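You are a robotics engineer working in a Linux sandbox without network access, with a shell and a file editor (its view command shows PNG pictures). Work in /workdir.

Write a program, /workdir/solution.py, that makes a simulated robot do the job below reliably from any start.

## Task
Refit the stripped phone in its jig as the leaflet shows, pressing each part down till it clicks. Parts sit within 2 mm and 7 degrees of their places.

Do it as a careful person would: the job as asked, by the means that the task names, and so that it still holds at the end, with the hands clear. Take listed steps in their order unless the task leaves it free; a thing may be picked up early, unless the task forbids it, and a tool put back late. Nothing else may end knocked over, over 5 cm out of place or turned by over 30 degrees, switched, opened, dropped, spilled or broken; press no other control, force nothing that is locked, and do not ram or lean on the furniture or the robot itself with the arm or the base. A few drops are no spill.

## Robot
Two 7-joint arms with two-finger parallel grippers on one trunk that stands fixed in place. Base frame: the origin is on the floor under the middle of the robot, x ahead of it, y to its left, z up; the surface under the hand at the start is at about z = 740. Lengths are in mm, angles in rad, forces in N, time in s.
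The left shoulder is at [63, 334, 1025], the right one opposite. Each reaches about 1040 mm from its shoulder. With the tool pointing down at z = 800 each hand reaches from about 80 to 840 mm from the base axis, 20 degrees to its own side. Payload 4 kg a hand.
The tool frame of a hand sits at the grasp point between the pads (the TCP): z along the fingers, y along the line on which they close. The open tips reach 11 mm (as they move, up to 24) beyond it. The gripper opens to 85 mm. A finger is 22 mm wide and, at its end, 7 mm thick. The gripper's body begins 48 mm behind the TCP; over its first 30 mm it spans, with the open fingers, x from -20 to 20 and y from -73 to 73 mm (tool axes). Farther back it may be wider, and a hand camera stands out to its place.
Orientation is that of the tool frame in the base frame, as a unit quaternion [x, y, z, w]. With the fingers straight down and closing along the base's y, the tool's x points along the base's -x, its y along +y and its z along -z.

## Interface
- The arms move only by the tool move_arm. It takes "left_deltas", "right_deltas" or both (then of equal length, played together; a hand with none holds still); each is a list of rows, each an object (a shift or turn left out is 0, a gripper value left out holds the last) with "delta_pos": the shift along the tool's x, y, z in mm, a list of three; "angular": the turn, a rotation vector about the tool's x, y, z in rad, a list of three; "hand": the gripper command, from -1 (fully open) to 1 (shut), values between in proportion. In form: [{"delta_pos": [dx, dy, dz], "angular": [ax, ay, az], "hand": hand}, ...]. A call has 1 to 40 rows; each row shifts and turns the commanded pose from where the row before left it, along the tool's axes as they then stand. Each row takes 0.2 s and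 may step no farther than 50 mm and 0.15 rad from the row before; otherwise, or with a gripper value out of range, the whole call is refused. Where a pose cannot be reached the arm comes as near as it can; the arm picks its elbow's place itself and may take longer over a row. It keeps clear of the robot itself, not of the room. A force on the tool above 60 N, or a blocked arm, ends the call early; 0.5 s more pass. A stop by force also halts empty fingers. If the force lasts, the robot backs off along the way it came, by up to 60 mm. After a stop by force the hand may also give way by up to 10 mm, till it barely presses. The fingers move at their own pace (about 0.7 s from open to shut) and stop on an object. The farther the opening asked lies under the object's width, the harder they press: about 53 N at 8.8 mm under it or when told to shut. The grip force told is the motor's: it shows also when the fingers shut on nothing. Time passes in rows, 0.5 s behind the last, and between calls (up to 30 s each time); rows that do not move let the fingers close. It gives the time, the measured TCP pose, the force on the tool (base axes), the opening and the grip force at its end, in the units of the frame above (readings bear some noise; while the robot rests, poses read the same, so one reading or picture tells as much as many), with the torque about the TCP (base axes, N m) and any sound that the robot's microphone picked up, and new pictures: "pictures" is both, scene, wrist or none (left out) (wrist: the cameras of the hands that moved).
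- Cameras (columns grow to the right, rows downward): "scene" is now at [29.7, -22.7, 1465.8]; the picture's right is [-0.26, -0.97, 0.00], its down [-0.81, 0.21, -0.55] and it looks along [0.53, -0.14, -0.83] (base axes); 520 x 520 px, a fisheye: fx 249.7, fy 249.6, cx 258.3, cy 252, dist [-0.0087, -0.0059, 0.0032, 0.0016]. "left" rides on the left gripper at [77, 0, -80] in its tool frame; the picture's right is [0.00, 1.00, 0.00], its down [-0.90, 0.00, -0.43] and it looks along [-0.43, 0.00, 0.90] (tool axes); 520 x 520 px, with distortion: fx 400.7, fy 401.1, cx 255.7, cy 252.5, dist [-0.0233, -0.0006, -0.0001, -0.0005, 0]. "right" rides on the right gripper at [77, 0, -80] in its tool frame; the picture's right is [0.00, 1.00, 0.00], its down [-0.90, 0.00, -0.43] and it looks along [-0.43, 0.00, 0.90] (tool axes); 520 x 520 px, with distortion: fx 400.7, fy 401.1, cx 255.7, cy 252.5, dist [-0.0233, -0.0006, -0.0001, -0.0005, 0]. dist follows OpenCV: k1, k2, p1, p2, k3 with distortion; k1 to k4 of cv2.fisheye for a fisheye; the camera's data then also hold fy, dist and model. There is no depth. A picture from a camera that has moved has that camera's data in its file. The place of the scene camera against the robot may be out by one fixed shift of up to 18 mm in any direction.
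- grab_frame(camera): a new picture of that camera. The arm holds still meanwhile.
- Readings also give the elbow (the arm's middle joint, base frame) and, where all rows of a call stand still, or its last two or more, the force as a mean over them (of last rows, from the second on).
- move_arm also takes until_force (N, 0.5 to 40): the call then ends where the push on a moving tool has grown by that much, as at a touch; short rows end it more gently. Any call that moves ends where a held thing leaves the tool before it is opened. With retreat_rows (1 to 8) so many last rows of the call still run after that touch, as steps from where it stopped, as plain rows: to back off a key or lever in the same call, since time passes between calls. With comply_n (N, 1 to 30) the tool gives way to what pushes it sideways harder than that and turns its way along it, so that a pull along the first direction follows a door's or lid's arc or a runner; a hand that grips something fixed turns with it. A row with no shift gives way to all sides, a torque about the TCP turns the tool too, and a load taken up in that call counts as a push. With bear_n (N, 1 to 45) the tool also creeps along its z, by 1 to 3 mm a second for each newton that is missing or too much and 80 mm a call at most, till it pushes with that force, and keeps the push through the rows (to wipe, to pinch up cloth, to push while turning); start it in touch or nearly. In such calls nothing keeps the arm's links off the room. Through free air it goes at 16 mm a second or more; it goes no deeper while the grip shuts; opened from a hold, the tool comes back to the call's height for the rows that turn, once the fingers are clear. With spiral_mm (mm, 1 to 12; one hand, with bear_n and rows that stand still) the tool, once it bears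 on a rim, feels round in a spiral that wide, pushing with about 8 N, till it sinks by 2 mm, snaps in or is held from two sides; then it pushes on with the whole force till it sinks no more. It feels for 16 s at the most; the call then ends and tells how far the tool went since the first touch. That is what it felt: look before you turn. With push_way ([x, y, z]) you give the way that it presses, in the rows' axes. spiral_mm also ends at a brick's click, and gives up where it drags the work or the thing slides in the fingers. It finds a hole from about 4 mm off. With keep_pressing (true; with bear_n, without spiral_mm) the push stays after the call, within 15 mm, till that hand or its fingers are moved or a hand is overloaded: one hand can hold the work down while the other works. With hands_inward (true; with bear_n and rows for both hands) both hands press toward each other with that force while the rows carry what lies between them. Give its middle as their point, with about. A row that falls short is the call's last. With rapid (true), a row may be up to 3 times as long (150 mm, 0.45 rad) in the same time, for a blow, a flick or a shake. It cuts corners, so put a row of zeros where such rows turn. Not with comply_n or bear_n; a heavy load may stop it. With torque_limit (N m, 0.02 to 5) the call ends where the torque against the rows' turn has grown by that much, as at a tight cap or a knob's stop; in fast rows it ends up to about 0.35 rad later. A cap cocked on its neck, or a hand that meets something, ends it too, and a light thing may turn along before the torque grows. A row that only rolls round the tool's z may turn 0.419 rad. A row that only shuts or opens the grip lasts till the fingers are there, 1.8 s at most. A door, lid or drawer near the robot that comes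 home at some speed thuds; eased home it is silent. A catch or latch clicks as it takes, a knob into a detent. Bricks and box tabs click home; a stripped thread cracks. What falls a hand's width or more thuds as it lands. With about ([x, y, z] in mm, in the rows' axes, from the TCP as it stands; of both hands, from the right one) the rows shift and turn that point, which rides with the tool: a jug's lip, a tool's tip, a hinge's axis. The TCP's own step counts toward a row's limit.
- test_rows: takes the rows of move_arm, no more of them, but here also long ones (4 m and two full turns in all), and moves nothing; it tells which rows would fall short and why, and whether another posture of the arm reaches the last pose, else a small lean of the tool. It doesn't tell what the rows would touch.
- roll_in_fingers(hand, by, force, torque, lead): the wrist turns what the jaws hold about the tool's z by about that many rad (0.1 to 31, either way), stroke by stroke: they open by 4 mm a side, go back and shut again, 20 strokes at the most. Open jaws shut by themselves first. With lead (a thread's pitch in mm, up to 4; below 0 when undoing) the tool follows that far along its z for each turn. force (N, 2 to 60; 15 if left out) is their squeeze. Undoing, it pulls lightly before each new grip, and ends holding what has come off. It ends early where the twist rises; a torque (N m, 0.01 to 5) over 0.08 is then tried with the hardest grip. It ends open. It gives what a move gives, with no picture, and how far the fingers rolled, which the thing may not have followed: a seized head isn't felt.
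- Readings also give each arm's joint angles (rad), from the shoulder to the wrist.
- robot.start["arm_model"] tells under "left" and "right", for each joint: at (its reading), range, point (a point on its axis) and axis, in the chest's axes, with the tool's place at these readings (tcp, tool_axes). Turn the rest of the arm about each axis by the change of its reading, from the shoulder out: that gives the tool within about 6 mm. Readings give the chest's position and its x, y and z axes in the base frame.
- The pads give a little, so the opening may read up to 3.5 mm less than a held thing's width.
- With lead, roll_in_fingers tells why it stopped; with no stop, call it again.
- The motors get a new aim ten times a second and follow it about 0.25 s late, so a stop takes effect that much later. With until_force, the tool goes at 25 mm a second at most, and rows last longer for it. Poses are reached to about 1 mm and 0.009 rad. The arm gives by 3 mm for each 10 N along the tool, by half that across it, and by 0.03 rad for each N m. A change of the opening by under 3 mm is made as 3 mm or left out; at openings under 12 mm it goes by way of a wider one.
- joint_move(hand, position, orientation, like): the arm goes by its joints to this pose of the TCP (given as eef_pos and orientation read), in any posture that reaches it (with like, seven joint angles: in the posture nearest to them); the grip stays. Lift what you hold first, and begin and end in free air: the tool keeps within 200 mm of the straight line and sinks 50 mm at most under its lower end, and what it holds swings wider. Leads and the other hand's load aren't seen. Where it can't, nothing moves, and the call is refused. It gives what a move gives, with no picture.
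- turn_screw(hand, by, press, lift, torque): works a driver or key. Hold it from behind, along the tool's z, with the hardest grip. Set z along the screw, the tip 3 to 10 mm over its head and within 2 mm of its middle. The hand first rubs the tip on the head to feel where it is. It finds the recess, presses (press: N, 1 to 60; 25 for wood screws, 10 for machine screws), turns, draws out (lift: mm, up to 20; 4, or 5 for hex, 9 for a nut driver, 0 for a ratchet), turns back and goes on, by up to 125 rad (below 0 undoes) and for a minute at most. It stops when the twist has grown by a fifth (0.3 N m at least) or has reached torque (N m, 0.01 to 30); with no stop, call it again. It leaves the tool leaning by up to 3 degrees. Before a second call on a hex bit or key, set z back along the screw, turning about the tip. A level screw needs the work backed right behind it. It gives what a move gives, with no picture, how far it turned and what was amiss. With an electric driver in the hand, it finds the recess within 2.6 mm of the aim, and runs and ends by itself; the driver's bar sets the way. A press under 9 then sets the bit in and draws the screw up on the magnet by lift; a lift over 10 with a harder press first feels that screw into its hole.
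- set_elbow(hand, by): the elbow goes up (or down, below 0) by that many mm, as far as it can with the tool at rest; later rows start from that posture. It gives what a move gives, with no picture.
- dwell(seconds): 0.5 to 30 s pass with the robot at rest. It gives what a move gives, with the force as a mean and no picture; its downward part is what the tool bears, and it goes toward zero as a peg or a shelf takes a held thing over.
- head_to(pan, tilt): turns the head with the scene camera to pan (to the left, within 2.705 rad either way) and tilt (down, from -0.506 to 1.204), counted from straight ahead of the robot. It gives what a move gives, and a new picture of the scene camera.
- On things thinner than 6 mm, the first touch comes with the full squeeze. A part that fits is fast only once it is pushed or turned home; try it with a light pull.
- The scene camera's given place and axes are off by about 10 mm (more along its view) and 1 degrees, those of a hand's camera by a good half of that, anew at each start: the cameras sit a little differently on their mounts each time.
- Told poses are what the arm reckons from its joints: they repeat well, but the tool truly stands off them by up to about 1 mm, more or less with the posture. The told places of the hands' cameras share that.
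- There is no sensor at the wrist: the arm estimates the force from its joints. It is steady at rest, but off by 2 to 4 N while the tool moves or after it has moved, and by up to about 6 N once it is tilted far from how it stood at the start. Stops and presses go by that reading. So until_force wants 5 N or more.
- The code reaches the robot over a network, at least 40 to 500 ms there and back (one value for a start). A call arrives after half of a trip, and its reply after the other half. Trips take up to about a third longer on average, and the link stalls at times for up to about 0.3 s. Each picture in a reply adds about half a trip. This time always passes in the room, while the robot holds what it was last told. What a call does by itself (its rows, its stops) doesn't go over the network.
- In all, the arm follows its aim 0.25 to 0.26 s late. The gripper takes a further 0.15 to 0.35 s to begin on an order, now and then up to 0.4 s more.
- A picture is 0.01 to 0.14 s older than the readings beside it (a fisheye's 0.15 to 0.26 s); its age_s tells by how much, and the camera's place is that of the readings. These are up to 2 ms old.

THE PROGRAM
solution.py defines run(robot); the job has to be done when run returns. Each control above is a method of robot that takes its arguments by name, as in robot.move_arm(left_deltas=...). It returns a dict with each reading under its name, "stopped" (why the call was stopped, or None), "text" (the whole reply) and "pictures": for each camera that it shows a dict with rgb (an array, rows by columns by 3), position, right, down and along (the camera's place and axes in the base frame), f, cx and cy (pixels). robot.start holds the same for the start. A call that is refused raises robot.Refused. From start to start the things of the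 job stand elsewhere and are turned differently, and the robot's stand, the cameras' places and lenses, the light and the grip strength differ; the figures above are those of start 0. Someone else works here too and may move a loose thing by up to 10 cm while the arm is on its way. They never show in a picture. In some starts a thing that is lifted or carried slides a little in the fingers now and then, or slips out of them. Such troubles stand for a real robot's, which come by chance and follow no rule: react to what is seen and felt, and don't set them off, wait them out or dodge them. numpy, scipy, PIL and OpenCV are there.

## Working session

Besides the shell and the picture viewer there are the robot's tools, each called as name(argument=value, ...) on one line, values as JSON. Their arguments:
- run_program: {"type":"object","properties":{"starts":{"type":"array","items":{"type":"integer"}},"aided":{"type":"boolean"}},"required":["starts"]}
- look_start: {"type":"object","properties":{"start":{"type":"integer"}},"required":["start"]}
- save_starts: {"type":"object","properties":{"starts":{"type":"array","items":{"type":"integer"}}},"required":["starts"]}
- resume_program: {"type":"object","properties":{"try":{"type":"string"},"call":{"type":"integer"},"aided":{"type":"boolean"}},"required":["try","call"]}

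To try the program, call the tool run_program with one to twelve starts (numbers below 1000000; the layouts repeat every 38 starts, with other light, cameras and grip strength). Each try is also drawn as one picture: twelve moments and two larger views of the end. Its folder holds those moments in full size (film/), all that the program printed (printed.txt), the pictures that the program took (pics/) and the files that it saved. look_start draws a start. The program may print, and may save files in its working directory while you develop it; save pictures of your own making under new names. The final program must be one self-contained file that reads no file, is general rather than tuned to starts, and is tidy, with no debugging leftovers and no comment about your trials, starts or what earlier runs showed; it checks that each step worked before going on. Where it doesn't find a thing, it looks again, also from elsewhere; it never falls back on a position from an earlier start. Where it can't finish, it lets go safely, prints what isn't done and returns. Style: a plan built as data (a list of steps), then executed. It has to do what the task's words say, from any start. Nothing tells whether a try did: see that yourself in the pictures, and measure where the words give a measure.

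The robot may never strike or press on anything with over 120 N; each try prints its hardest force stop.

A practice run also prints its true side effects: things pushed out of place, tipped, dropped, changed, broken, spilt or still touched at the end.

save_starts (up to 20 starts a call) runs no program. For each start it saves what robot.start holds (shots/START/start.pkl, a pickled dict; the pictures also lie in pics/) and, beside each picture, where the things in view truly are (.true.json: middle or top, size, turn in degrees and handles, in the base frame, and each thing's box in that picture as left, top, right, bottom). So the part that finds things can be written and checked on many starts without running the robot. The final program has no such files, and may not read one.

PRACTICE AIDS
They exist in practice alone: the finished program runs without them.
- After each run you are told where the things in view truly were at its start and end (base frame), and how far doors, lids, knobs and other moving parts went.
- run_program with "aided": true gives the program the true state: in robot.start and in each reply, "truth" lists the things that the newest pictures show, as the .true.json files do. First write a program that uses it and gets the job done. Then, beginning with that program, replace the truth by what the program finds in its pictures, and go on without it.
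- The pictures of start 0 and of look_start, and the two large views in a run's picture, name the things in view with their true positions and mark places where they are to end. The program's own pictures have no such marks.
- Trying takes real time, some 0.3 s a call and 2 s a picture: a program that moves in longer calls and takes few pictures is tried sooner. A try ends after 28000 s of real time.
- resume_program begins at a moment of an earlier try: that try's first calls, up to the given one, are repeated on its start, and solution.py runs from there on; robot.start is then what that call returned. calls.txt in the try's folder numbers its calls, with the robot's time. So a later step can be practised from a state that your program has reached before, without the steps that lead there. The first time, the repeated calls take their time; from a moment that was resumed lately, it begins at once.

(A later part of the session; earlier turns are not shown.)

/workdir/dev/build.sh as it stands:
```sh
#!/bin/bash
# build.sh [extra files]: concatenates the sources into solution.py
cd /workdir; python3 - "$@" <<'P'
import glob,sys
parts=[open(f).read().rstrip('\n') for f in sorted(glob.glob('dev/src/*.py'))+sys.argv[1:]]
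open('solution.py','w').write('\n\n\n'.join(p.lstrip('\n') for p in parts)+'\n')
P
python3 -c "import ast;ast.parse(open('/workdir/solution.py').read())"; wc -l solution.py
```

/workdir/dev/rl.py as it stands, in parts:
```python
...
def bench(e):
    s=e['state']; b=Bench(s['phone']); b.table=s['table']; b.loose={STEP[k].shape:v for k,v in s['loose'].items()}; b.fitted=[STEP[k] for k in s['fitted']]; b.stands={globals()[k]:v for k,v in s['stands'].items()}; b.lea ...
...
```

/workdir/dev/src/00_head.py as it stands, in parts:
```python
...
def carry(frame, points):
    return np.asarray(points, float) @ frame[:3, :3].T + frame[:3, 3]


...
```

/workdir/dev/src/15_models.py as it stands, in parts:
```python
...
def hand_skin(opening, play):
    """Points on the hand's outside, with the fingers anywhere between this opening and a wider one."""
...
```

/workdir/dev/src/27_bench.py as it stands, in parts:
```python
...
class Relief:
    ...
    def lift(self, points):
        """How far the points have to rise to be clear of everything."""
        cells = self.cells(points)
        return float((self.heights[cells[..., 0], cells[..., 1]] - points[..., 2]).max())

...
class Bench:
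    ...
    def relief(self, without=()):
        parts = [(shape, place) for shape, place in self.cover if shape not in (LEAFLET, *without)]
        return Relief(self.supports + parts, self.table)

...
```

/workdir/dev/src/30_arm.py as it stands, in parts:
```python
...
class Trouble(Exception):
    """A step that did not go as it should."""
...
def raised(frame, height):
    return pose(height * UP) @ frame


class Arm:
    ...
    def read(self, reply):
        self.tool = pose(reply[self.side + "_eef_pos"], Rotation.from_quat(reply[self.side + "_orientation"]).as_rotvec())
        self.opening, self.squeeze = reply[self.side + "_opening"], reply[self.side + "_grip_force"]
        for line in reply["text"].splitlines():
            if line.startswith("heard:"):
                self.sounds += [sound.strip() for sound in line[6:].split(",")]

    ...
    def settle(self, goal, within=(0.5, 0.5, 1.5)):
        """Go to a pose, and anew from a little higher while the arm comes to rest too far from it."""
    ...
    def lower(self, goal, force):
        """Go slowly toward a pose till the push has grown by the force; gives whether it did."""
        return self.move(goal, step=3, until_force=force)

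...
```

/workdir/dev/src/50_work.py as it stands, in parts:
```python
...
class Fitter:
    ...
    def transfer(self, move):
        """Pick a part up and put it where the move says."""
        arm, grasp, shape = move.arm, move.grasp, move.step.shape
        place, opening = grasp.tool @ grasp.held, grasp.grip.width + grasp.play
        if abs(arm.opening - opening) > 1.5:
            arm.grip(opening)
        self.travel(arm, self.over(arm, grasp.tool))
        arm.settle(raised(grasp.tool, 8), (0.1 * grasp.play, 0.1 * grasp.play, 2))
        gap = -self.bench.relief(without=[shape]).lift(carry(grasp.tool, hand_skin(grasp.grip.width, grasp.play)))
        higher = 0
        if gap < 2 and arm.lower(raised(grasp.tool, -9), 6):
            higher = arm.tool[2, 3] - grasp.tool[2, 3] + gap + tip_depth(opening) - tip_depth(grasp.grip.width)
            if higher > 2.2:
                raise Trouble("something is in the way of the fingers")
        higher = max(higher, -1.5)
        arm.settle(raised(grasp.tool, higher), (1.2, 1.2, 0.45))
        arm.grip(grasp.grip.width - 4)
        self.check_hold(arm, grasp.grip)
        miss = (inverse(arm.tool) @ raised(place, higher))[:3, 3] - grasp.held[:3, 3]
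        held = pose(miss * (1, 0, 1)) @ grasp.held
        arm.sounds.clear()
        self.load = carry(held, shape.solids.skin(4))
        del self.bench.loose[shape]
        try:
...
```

View /workdir/runs/022_start36/film.png

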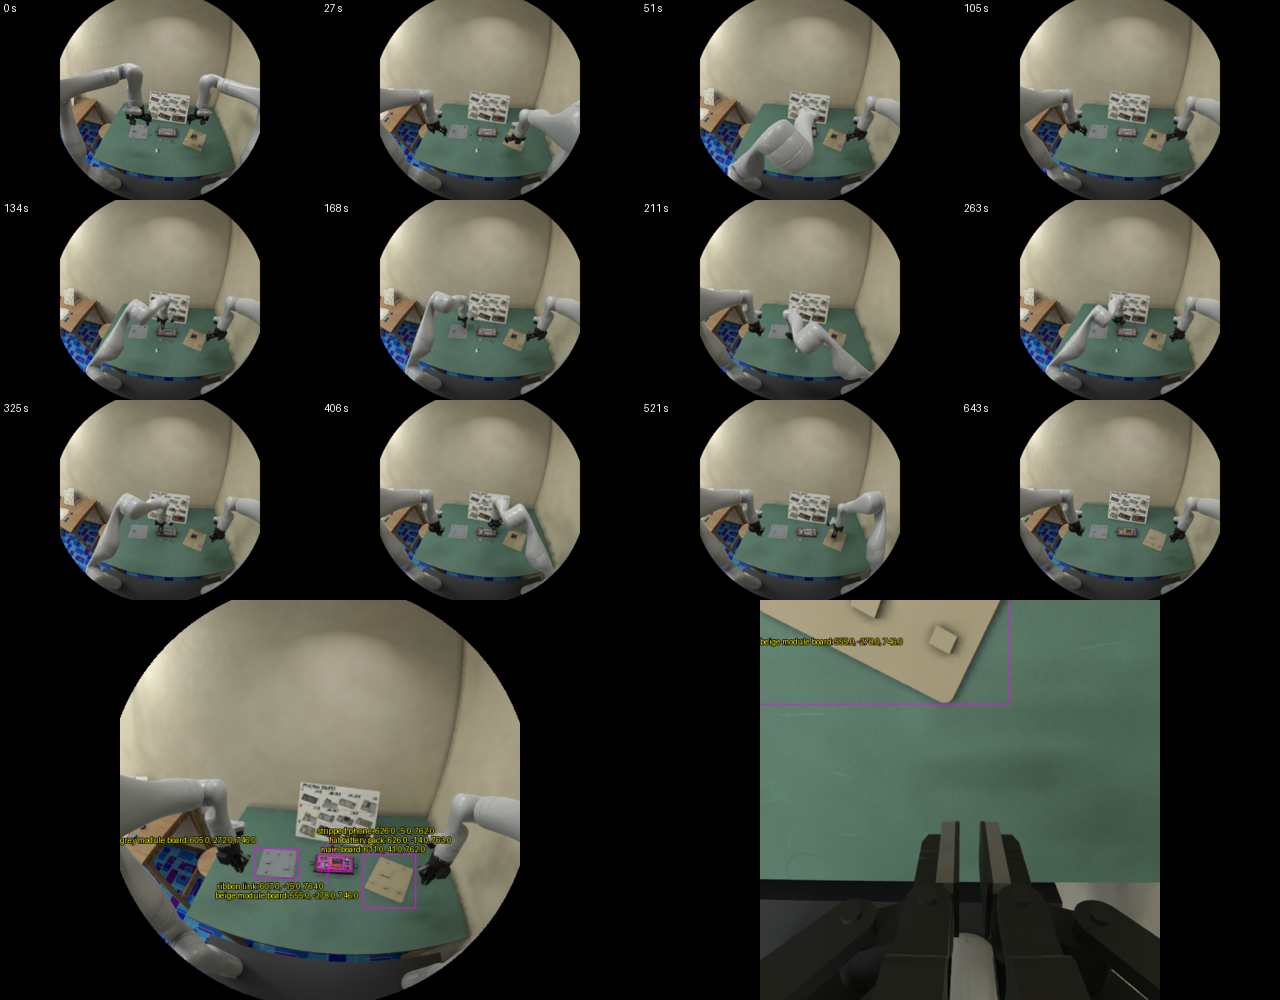

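```bash
cd /workdir; ls -la runs/022_start36 | head -20; ls runs/022_start36/pics | head -5; tail -3 runs/022_start36/calls.txt; python3 - <<'E'
p='dev/src/50_work.py'; s=open(p).read()
a=s.index('        gap = -self.bench.relief'); b=s.index('        arm.settle(raised(grasp.tool, higher)')
s=s[:a]+'''        gap, higher = -self.bench.relief(without=[shape]).lift(carry(grasp.tool, hand_skin(opening, 0))), 0
        if gap < 3 and arm.lower(raised(grasp.tool, -10), 6):
            higher = max(-1.5, arm.tool[2, 3] - grasp.tool[2, 3] + gap + 0.3)
            if higher > 2.2:
                raise Trouble("something is in the way of the fingers")
'''+s[b:]
open(p,'w').write(s)
E
dev/build.sh dev/dbg.py
```

```text
total 58904
drwxr-xr-x  4 agent agent     4096 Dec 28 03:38 .
drwxr-xr-x 56 agent agent     4096 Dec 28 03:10 ..
-rw-r--r--  1 agent agent     4530 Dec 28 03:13 begin.pkl
-rw-r--r--  1 agent agent     8737 Jan  1  1970 calls.txt
drwxr-xr-x  2 agent agent     4096 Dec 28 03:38 film
-rw-r--r--  1 agent agent   832173 Jan  1  1970 film.png
-rw-r--r--  1 agent agent 59347489 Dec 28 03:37 log.pkl
drwxr-xr-x  2 agent agent     4096 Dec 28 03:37 pics
-rw-r--r--  1 agent agent    15996 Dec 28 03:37 printed.txt
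-rw-r--r--  1 agent agent    75931 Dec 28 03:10 solution.py
000_left.json
000_left.png
000_right.json
000_right.png
000_scene.json
414 637.8 s move_arm
415 638.8 s move_arm
416 642.5 s move_arm
1459 solution.py
```

run_program(starts=[28,16,23,6], aided=true)

```text
start 28: the program ran to its end; ended at 423 s after 211 calls; force stops 0; side effects: none; picture: runs/023_start28/film.png
truly, at the start (base frame, mm): large camera middle [553.0, 165.0, 755.0], turned -102.0 degrees; earpiece middle [528.0, -51.0, 742.0], turned 126.0 degrees; camera clamp middle [517.0, 281.0, 755.0], turned -102.0 degrees; main board middle [438.0, 270.0, 747.0], turned -164.0 degrees; plug guard middle [496.0, 18.0, 743.0], turned -79.0 degrees; buzzer motor middle [711.0, 27.0, 742.0], turned 113.0 degrees; charging board middle [714.0, -180.0, 748.0], turned 10.0 degrees; speaker box middle [573.0, -338.0, 755.0], turned -83.0 degrees; flat battery pack middle [633.0, -234.0, 754.0], turned -83.0 degrees; ribbon link middle [704.0, -255.0, 754.0], turned -83.0 degrees; grey module board middle [512.0, 236.0, 746.0], turned -102.0 degrees; stripped phone middle [626.0, -5.0, 762.0], turned -90.0 degrees; beige module board middle [619.0, -266.0, 746.0], turned -83.0 degrees
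truly, at the end (base frame, mm): small camera middle [648.0, 38.0, 763.0], turned 90.0 degrees; main board middle [438.0, 270.0, 747.0], turned -164.0 degrees; buzzer motor middle [711.0, 27.0, 742.0], turned 113.0 degrees; flat battery pack middle [633.0, -234.0, 754.0], turned -83.0 degrees; ribbon link middle [704.0, -255.0, 754.0], turned -83.0 degrees; beige module board middle [619.0, -266.0, 746.0], turned -83.0 degrees; grey module board middle [512.0, 236.0, 746.0], turned -102.0 degrees; stripped phone middle [626.0, -5.0, 762.0], turned -90.0 degrees

start 16: the program ran to its end; ended at 401 s after 189 calls; force stops 0; side effects: none; picture: runs/023_start16/film.png
truly, at the start (base frame, mm): large camera middle [642.0, 163.0, 755.0], turned -86.0 degrees; small camera middle [643.0, 60.0, 745.0], turned -119.0 degrees; earpiece middle [687.0, 80.0, 742.0], turned 13.0 degrees; camera clamp middle [574.0, 263.0, 755.0], turned -86.0 degrees; main board middle [716.0, -78.0, 742.0], turned 154.0 degrees; plug guard middle [513.0, -16.0, 743.0], turned 155.0 degrees; buzzer motor middle [565.0, 75.0, 742.0], turned 126.0 degrees; charging board middle [482.0, -123.0, 742.0], turned -179.0 degrees; speaker box middle [475.0, -370.0, 755.0], turned -102.0 degrees; flat battery pack middle [567.0, -293.0, 754.0], turned -102.0 degrees; ribbon link middle [626.0, -336.0, 754.0], turned -102.0 degrees; beige module board middle [543.0, -318.0, 746.0], turned -102.0 degrees; grey module board middle [583.0, 218.0, 746.0], turned -86.0 degrees; stripped phone middle [626.0, -55.0, 762.0], turned -90.0 degrees
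truly, at the end (base frame, mm): large camera middle [642.0, 163.0, 755.0], turned -86.0 degrees; small camera middle [643.0, 60.0, 745.0], turned -119.0 degrees; earpiece middle [687.0, 80.0, 742.0], turned 13.0 degrees; camera clamp middle [574.0, 263.0, 755.0], turned -86.0 degrees; main board middle [716.0, -78.0, 742.0], turned 154.0 degrees; plug guard middle [513.0, -16.0, 743.0], turned 155.0 degrees; charging board middle [482.0, -123.0, 742.0], turned -179.0 degrees; speaker box middle [475.0, -370.0, 755.0], turned -102.0 degrees; flat battery pack middle [567.0, -293.0, 754.0], turned -102.0 degrees; ribbon link middle [626.0, -336.0, 754.0], turned -102.0 degrees; beige module board middle [543.0, -318.0, 746.0], turned -102.0 degrees; grey module board middle [583.0, 218.0, 746.0], turned -86.0 degrees; stripped phone middle [626.0, -55.0, 762.0], turned -90.0 degrees

start 23: the program ran to its end; ended at 298 s after 156 calls; force stops 0; side effects: none; picture: runs/023_start23/film.png
truly, at the start (base frame, mm): large camera middle [686.0, 171.0, 755.0], turned -89.0 degrees; small camera middle [729.0, 0.0, 743.0], turned -73.0 degrees; earpiece middle [436.0, 259.0, 742.0], turned -46.0 degrees; camera clamp middle [624.0, 275.0, 755.0], turned -89.0 degrees; main board middle [539.0, 410.0, 742.0], turned -10.0 degrees; plug guard middle [509.0, 206.0, 743.0], turned -115.0 degrees; buzzer motor middle [737.0, -195.0, 742.0], turned -113.0 degrees; charging board middle [616.0, -305.0, 747.0], turned -133.0 degrees; speaker box middle [531.0, -296.0, 755.0], turned -105.0 degrees; flat battery pack middle [626.0, -223.0, 754.0], turned -105.0 degrees; ribbon link middle [683.0, -269.0, 754.0], turned -105.0 degrees; grey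 module board middle [630.0, 230.0, 746.0], turned -89.0 degrees; stripped phone middle [626.0, -5.0, 762.0], turned -90.0 degrees; beige module board middle [601.0, -247.0, 746.0], turned -105.0 degrees; refit leaflet middle [906.0, 102.0, 873.0], turned -85.0 degrees
truly, at the end (base frame, mm): large camera middle [686.0, 171.0, 755.0], turned -89.0 degrees; small camera middle [710.0, -41.0, 743.0], turned -49.0 degrees; main board middle [539.0, 410.0, 742.0], turned -10.0 degrees; speaker box middle [531.0, -296.0, 755.0], turned -105.0 degrees; flat battery pack middle [626.0, -223.0, 754.0], turned -105.0 degrees; ribbon link middle [683.0, -269.0, 754.0], turned -105.0 degrees; beige module board middle [601.0, -247.0, 746.0], turned -105.0 degrees; grey module board middle [630.0, 230.0, 746.0], turned -89.0 degrees; stripped phone middle [626.0, -5.0, 762.0], turned -90.0 degrees

start 6: the program ran to its end; ended at 759 s after 355 calls; force stops 0; side effects: none; picture: runs/023_start6/film.png
truly, at the start (base frame, mm): large camera middle [689.0, 90.0, 755.0], turned -93.0 degrees; small camera middle [599.0, 218.0, 748.0], turned -178.0 degrees; earpiece middle [664.0, 288.0, 742.0], turned 70.0 degrees; camera clamp middle [634.0, 198.0, 755.0], turned -93.0 degrees; main board middle [495.0, 131.0, 742.0], turned -23.0 degrees; plug guard middle [488.0, -107.0, 743.0], turned -160.0 degrees; buzzer motor middle [740.0, -87.0, 742.0], turned 56.0 degrees; charging board middle [619.0, -306.0, 747.0], turned -132.0 degrees; speaker box middle [473.0, -352.0, 755.0], turned -101.0 degrees; flat battery pack middle [563.0, -272.0, 754.0], turned -101.0 degrees; ribbon link middle [623.0, -314.0, 754.0], turned -101.0 degrees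; beige module board middle [539.0, -298.0, 746.0], turned -101.0 degrees; grey module board middle [637.0, 153.0, 746.0], turned -93.0 degrees; stripped phone middle [626.0, -55.0, 762.0], turned -90.0 degrees
truly, at the end (base frame, mm): large camera middle [689.0, 90.0, 755.0], turned -93.0 degrees; camera clamp middle [510.0, 0.0, 743.0], turned -90.0 degrees; main board middle [495.0, 131.0, 742.0], turned -23.0 degrees; speaker box middle [473.0, -352.0, 755.0], turned -101.0 degrees; flat battery pack middle [563.0, -272.0, 754.0], turned -101.0 degrees; ribbon link middle [623.0, -314.0, 754.0], turned -101.0 degrees; beige module board middle [539.0, -298.0, 746.0], turned -101.0 degrees; grey module board middle [637.0, 153.0, 746.0], turned -93.0 degrees; stripped phone middle [626.0, -55.0, 762.0], turned -90.0 degrees
```

```bash
cd /workdir; for s in 28 16 23 6; do ls -l --time-style=full-iso runs/023_start$s/{solution.py,begin.pkl,log.pkl} | awk '{print $7,$9}' | cut -c1-8,19-; done; cat > dev/pl.sh <<'E'
#!/bin/bash
# pl.sh dir [pattern to drop]
grep -v "^END\|${2:-XXXX}" /workdir/runs/$1*/printed.txt | sed 's/^[^:]*printed.txt://; s/  */ /g' | cut -c1-165 | uniq
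E
chmod +x dev/pl.sh; dev/pl.sh 023_start28 | head -60
```

```text
03:42:34 runs/023_start28/begin.pkl
03:56:21 runs/023_start28/log.pkl
03:39:17 runs/023_start28/solution.py
03:42:24 runs/023_start16/begin.pkl
03:55:19 runs/023_start16/log.pkl
03:39:17 runs/023_start16/solution.py
03:42:31 runs/023_start23/begin.pkl
03:50:55 runs/023_start23/log.pkl
03:39:17 runs/023_start23/solution.py
03:42:46 runs/023_start6/begin.pkl
04:09:58 runs/023_start6/log.pkl
03:39:17 runs/023_start6/solution.py
[52] chart ribbon (702.7,-253.8,753.2 y97.4 t0) true(704,-255,752 y-83 t0) 0.66 0.25 0.24
[52] chart battery (632.8,-234.1,753.1 y-82.6 t0) true(633,-234,752 y-83 t0) 0.62 0.24 0.23
[52] chart main board (437.6,271.7,746.3 y-164.1 t0) true(438,270,745 y-164 t0) 0.65 0.18 0.15
[52] chart camera clamp (517.1,279.7,753.2 y77.4 t0) true(517,281,752 y-102 t0) 0.87
[52] chart speaker (573.3,-337.8,753.3 y97.4 t0) true(573,-338,752 y-83 t0) 0.70 0.31 0.27
[52] chart charging board (712.8,-179.6,746.3 y6.0 t0) true(714,-180,740 y10 t24) 0.37 0.21 0.16
[52] chart large camera (553.1,165.2,753.3 y77.3 t0) true(553,165,752 y-102 t0) 0.79 0.45 0.34
[52] chart small camera (696.4,354.5,741.3 y-3.2 t0) true(697,355,740 y87 t0) 0.63 0.35 0.33
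[52] chart earpiece (527.8,-49.8,741.3 y126.2 t0) true(528,-51,740 y126 t0) 0.63 0.29 0.29
[52] chart buzzer (710.0,25.3,741.3 y111.9 t0) true(711,27,740 y113 t0) 0.66 0.28 0.25
[52] chart plug guard (495.5,17.2,741.3 y101.0 t0) true(496,18,740 y-79 t0) 0.79 0.42 0.30
[52] choose small camera seat left cost 1.11 play 9 w 11.8 lean 0.00 put 0 at [696.4 354.5 766.6] yaw -1.63
[59] measure small camera 0.52 (697.7,353.5,740.0 y-3.0 t0) true(697,355,740 y87 t0) 
[59] choose small camera seat left cost 0.40 play 9 w 11.8 lean 0.00 put 0 at [697.7 353.7 766.4] yaw -1.62
[62] lower F6 True miss [ 0.08 -0.39 8.52] z 764.9 F [-1.1, -0.4, -0.2]
[66] grip 7.8 -> 12.0 19.3N z 765.3
small camera: the part does not sit in the fingers as it should
[70] lower F6 True miss [ 0.05 -0.45 46.86] z 786.9 F [-0.9, -0.7, -0.3]
[73] choose small camera press left cost 0.01 play 9 w 11.8 lean 0.00 put 0 at [648. 40.7 791.9] yaw -1.57
[77] measure small camera 0.00
[77] choose camera clamp aside left cost 5.18 play 9 w 17.4 lean 0.00 put 0 at [517.1 279.7 778.5] yaw -1.79
[83] measure camera clamp 0.65 (517.4,280.1,752.5 y77.3 t0) true(517,281,752 y-102 t0) 
[83] choose camera clamp aside left cost 4.52 play 9 w 17.4 lean 0.00 put 0 at [517.4 280.4 778.3] yaw -1.79
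[88] grip 13.4 -> 17.6 22.6N z 778.9
[92] lower F6 True miss [0. 0.3 4.57] z 766.7 F [-0.6, 0.0, -0.6]
[95] choose small camera seat left cost 1.06 play 9 w 11.8 lean 0.00 put 0 at [515.6 272.7 778.6] yaw -1.81
[99] measure small camera 0.12 (516.3,261.3,748.2 y77.9 t0) true(649,38,761 y90 t0) 
[99] choose none
[106] measure small camera 0.18 (719.9,-184.1,747.4 y25.3 t44) true(649,38,761 y90 t0) 
[147] chart ribbon (702.7,-255.4,753.2 y95.6 t0) true(704,-255,752 y-83 t0) 0.36 0.18 0.18
[147] chart battery (633.2,-234.3,753.0 y-82.4 t0) true(633,-234,752 y-83 t0) 0.62 0.25 0.22
[147] chart main board (437.9,270.1,746.1 y-164.7 t0) true(438,270,745 y-164 t0) 0.60 0.20 0.20
[147] chart camera clamp (520.3,70.3,741.3 y89.9 t0) true(520,71,740 y-90 t0) 0.85
[147] chart speaker (573.0,-337.1,753.3 y97.6 t0) true(573,-338,752 y-83 t0) 0.77 0.33 0.30
[147] chart charging board (712.7,-180.4,746.3 y0.7 t0) true(714,-180,740 y10 t24) 0.35 0.17
[147] chart large camera (552.9,165.6,753.3 y77.4 t0) true(553,165,752 y-102 t0) 0.82 0.32 0.28
[147] chart small camera (649.2,36.8,761.2 y-0.3 t0) true(649,38,761 y90 t0) 0.71 0.34 0.28
[147] chart earpiece (527.1,-51.0,741.3 y125.7 t0) true(528,-51,740 y126 t0) 0.67 0.35 0.34
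[147] chart buzzer (709.8,25.8,741.2 y111.3 t0) true(711,27,740 y113 t0) 0.64 0.29 0.26
[147] chart plug guard (495.4,18.2,741.3 y101.2 t0) true(496,18,740 y-79 t0) 0.86 0.26 0.24
[147] choose small camera press left cost 0.40 play 9 w 11.8 lean 0.00 put 0 at [648.5 40.5 791.9] yaw 1.56
[150] move_arm ['left hand out of reach, approached as far as the arm can: ro'] None
small camera: the left arm was stopped (out of reach)
[150] choose small camera press right cost 1.30 play 9 w 11.8 lean 0.00 put 0 at [648.5 40.5 791.9] yaw -1.58
[154] move_arm ['right hand out of reach, approached as far as the arm can: r'] None
small camera: the right arm was stopped (out of reach)
[154] choose small camera press right cost 1.30 play 9 w 11.8 lean 0.00 put 0 at [648.5 40.5 791.9] yaw 1.56
[158] measure small camera 0.62 (648.5,38.7,762.4 y-0.1 t0) true(649,38,761 y90 t0) rel(-0.08,0.53,1.09 y-0.2 t0.0)
[158] choose small camera press right cost 0.51 play 9 w 11.8 lean 0.00 put 0 at [648. 41.6 791.9] yaw 1.57
[162] lower F20 True miss [ 0.65 -0.03 27.7 ] z 791.6 F [-0.5, -1.3, 1.5]
[163] lower F30 True miss [ 0.45 0.17 27.7 ] z 791.6 F [0.0, -1.2, 2.4]
[164] lower F40 False miss [ 0.55 0.07 27. ] z 790.9 F [-8.9, -8.0, 36.9]
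[165] move_arm ['heard: snap'] None
small camera: clicked home
[165] choose large camera seat left cost 1.39 play 9 w 14.5 lean 0.00 put 0 at [553.6 168.5 778.6] yaw -1.79
[166] move_arm [] stopped in row 14 (right hand): the arm was blocked (upper arm on something outside); the commanded pose is now the measured one
large camera: the right arm was stopped (stopped in row 14 (right hand): the arm was blocked (upper arm on something outside); the commanded pose is now the measured
[168] choose large camera seat left cost 1.39 play 9 w 14.5 lean 0.00 put 0 at [553.6 168.5 778.6] yaw 1.35
[169] move_arm [] stopped in row 3 (right hand): the arm was blocked (upper arm on something outside); the commanded pose is now the measured one
large camera: the right arm was stopped (stopped in row 3 (right hand): the arm was blocked (upper arm on something outside); the commanded pose is now the measured 
```

```bash
cd /workdir && ls && ls runs | tail -8 && wc -l dev/src/*.py && cat dev/pl.sh
```

```text
dev
pics
runs
shots
solution.py
start0
020_start36
020_start37
021_start36
022_start36
023_start16
023_start23
023_start28
023_start6
   69 dev/src/00_head.py
  157 dev/src/10_shape.py
  136 dev/src/15_models.py
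   35 dev/src/17_plan.py
  190 dev/src/20_picture.py
  114 dev/src/25_finding.py
  166 dev/src/27_bench.py
  116 dev/src/30_arm.py
   96 dev/src/40_moves.py
  304 dev/src/50_work.py
 1383 total
#!/bin/bash
# pl.sh dir [pattern to drop]
grep -v "^END\|${2:-XXXX}" /workdir/runs/$1*/printed.txt | sed 's/^[^:]*printed.txt://; s/  */ /g' | cut -c1-165 | uniq
```

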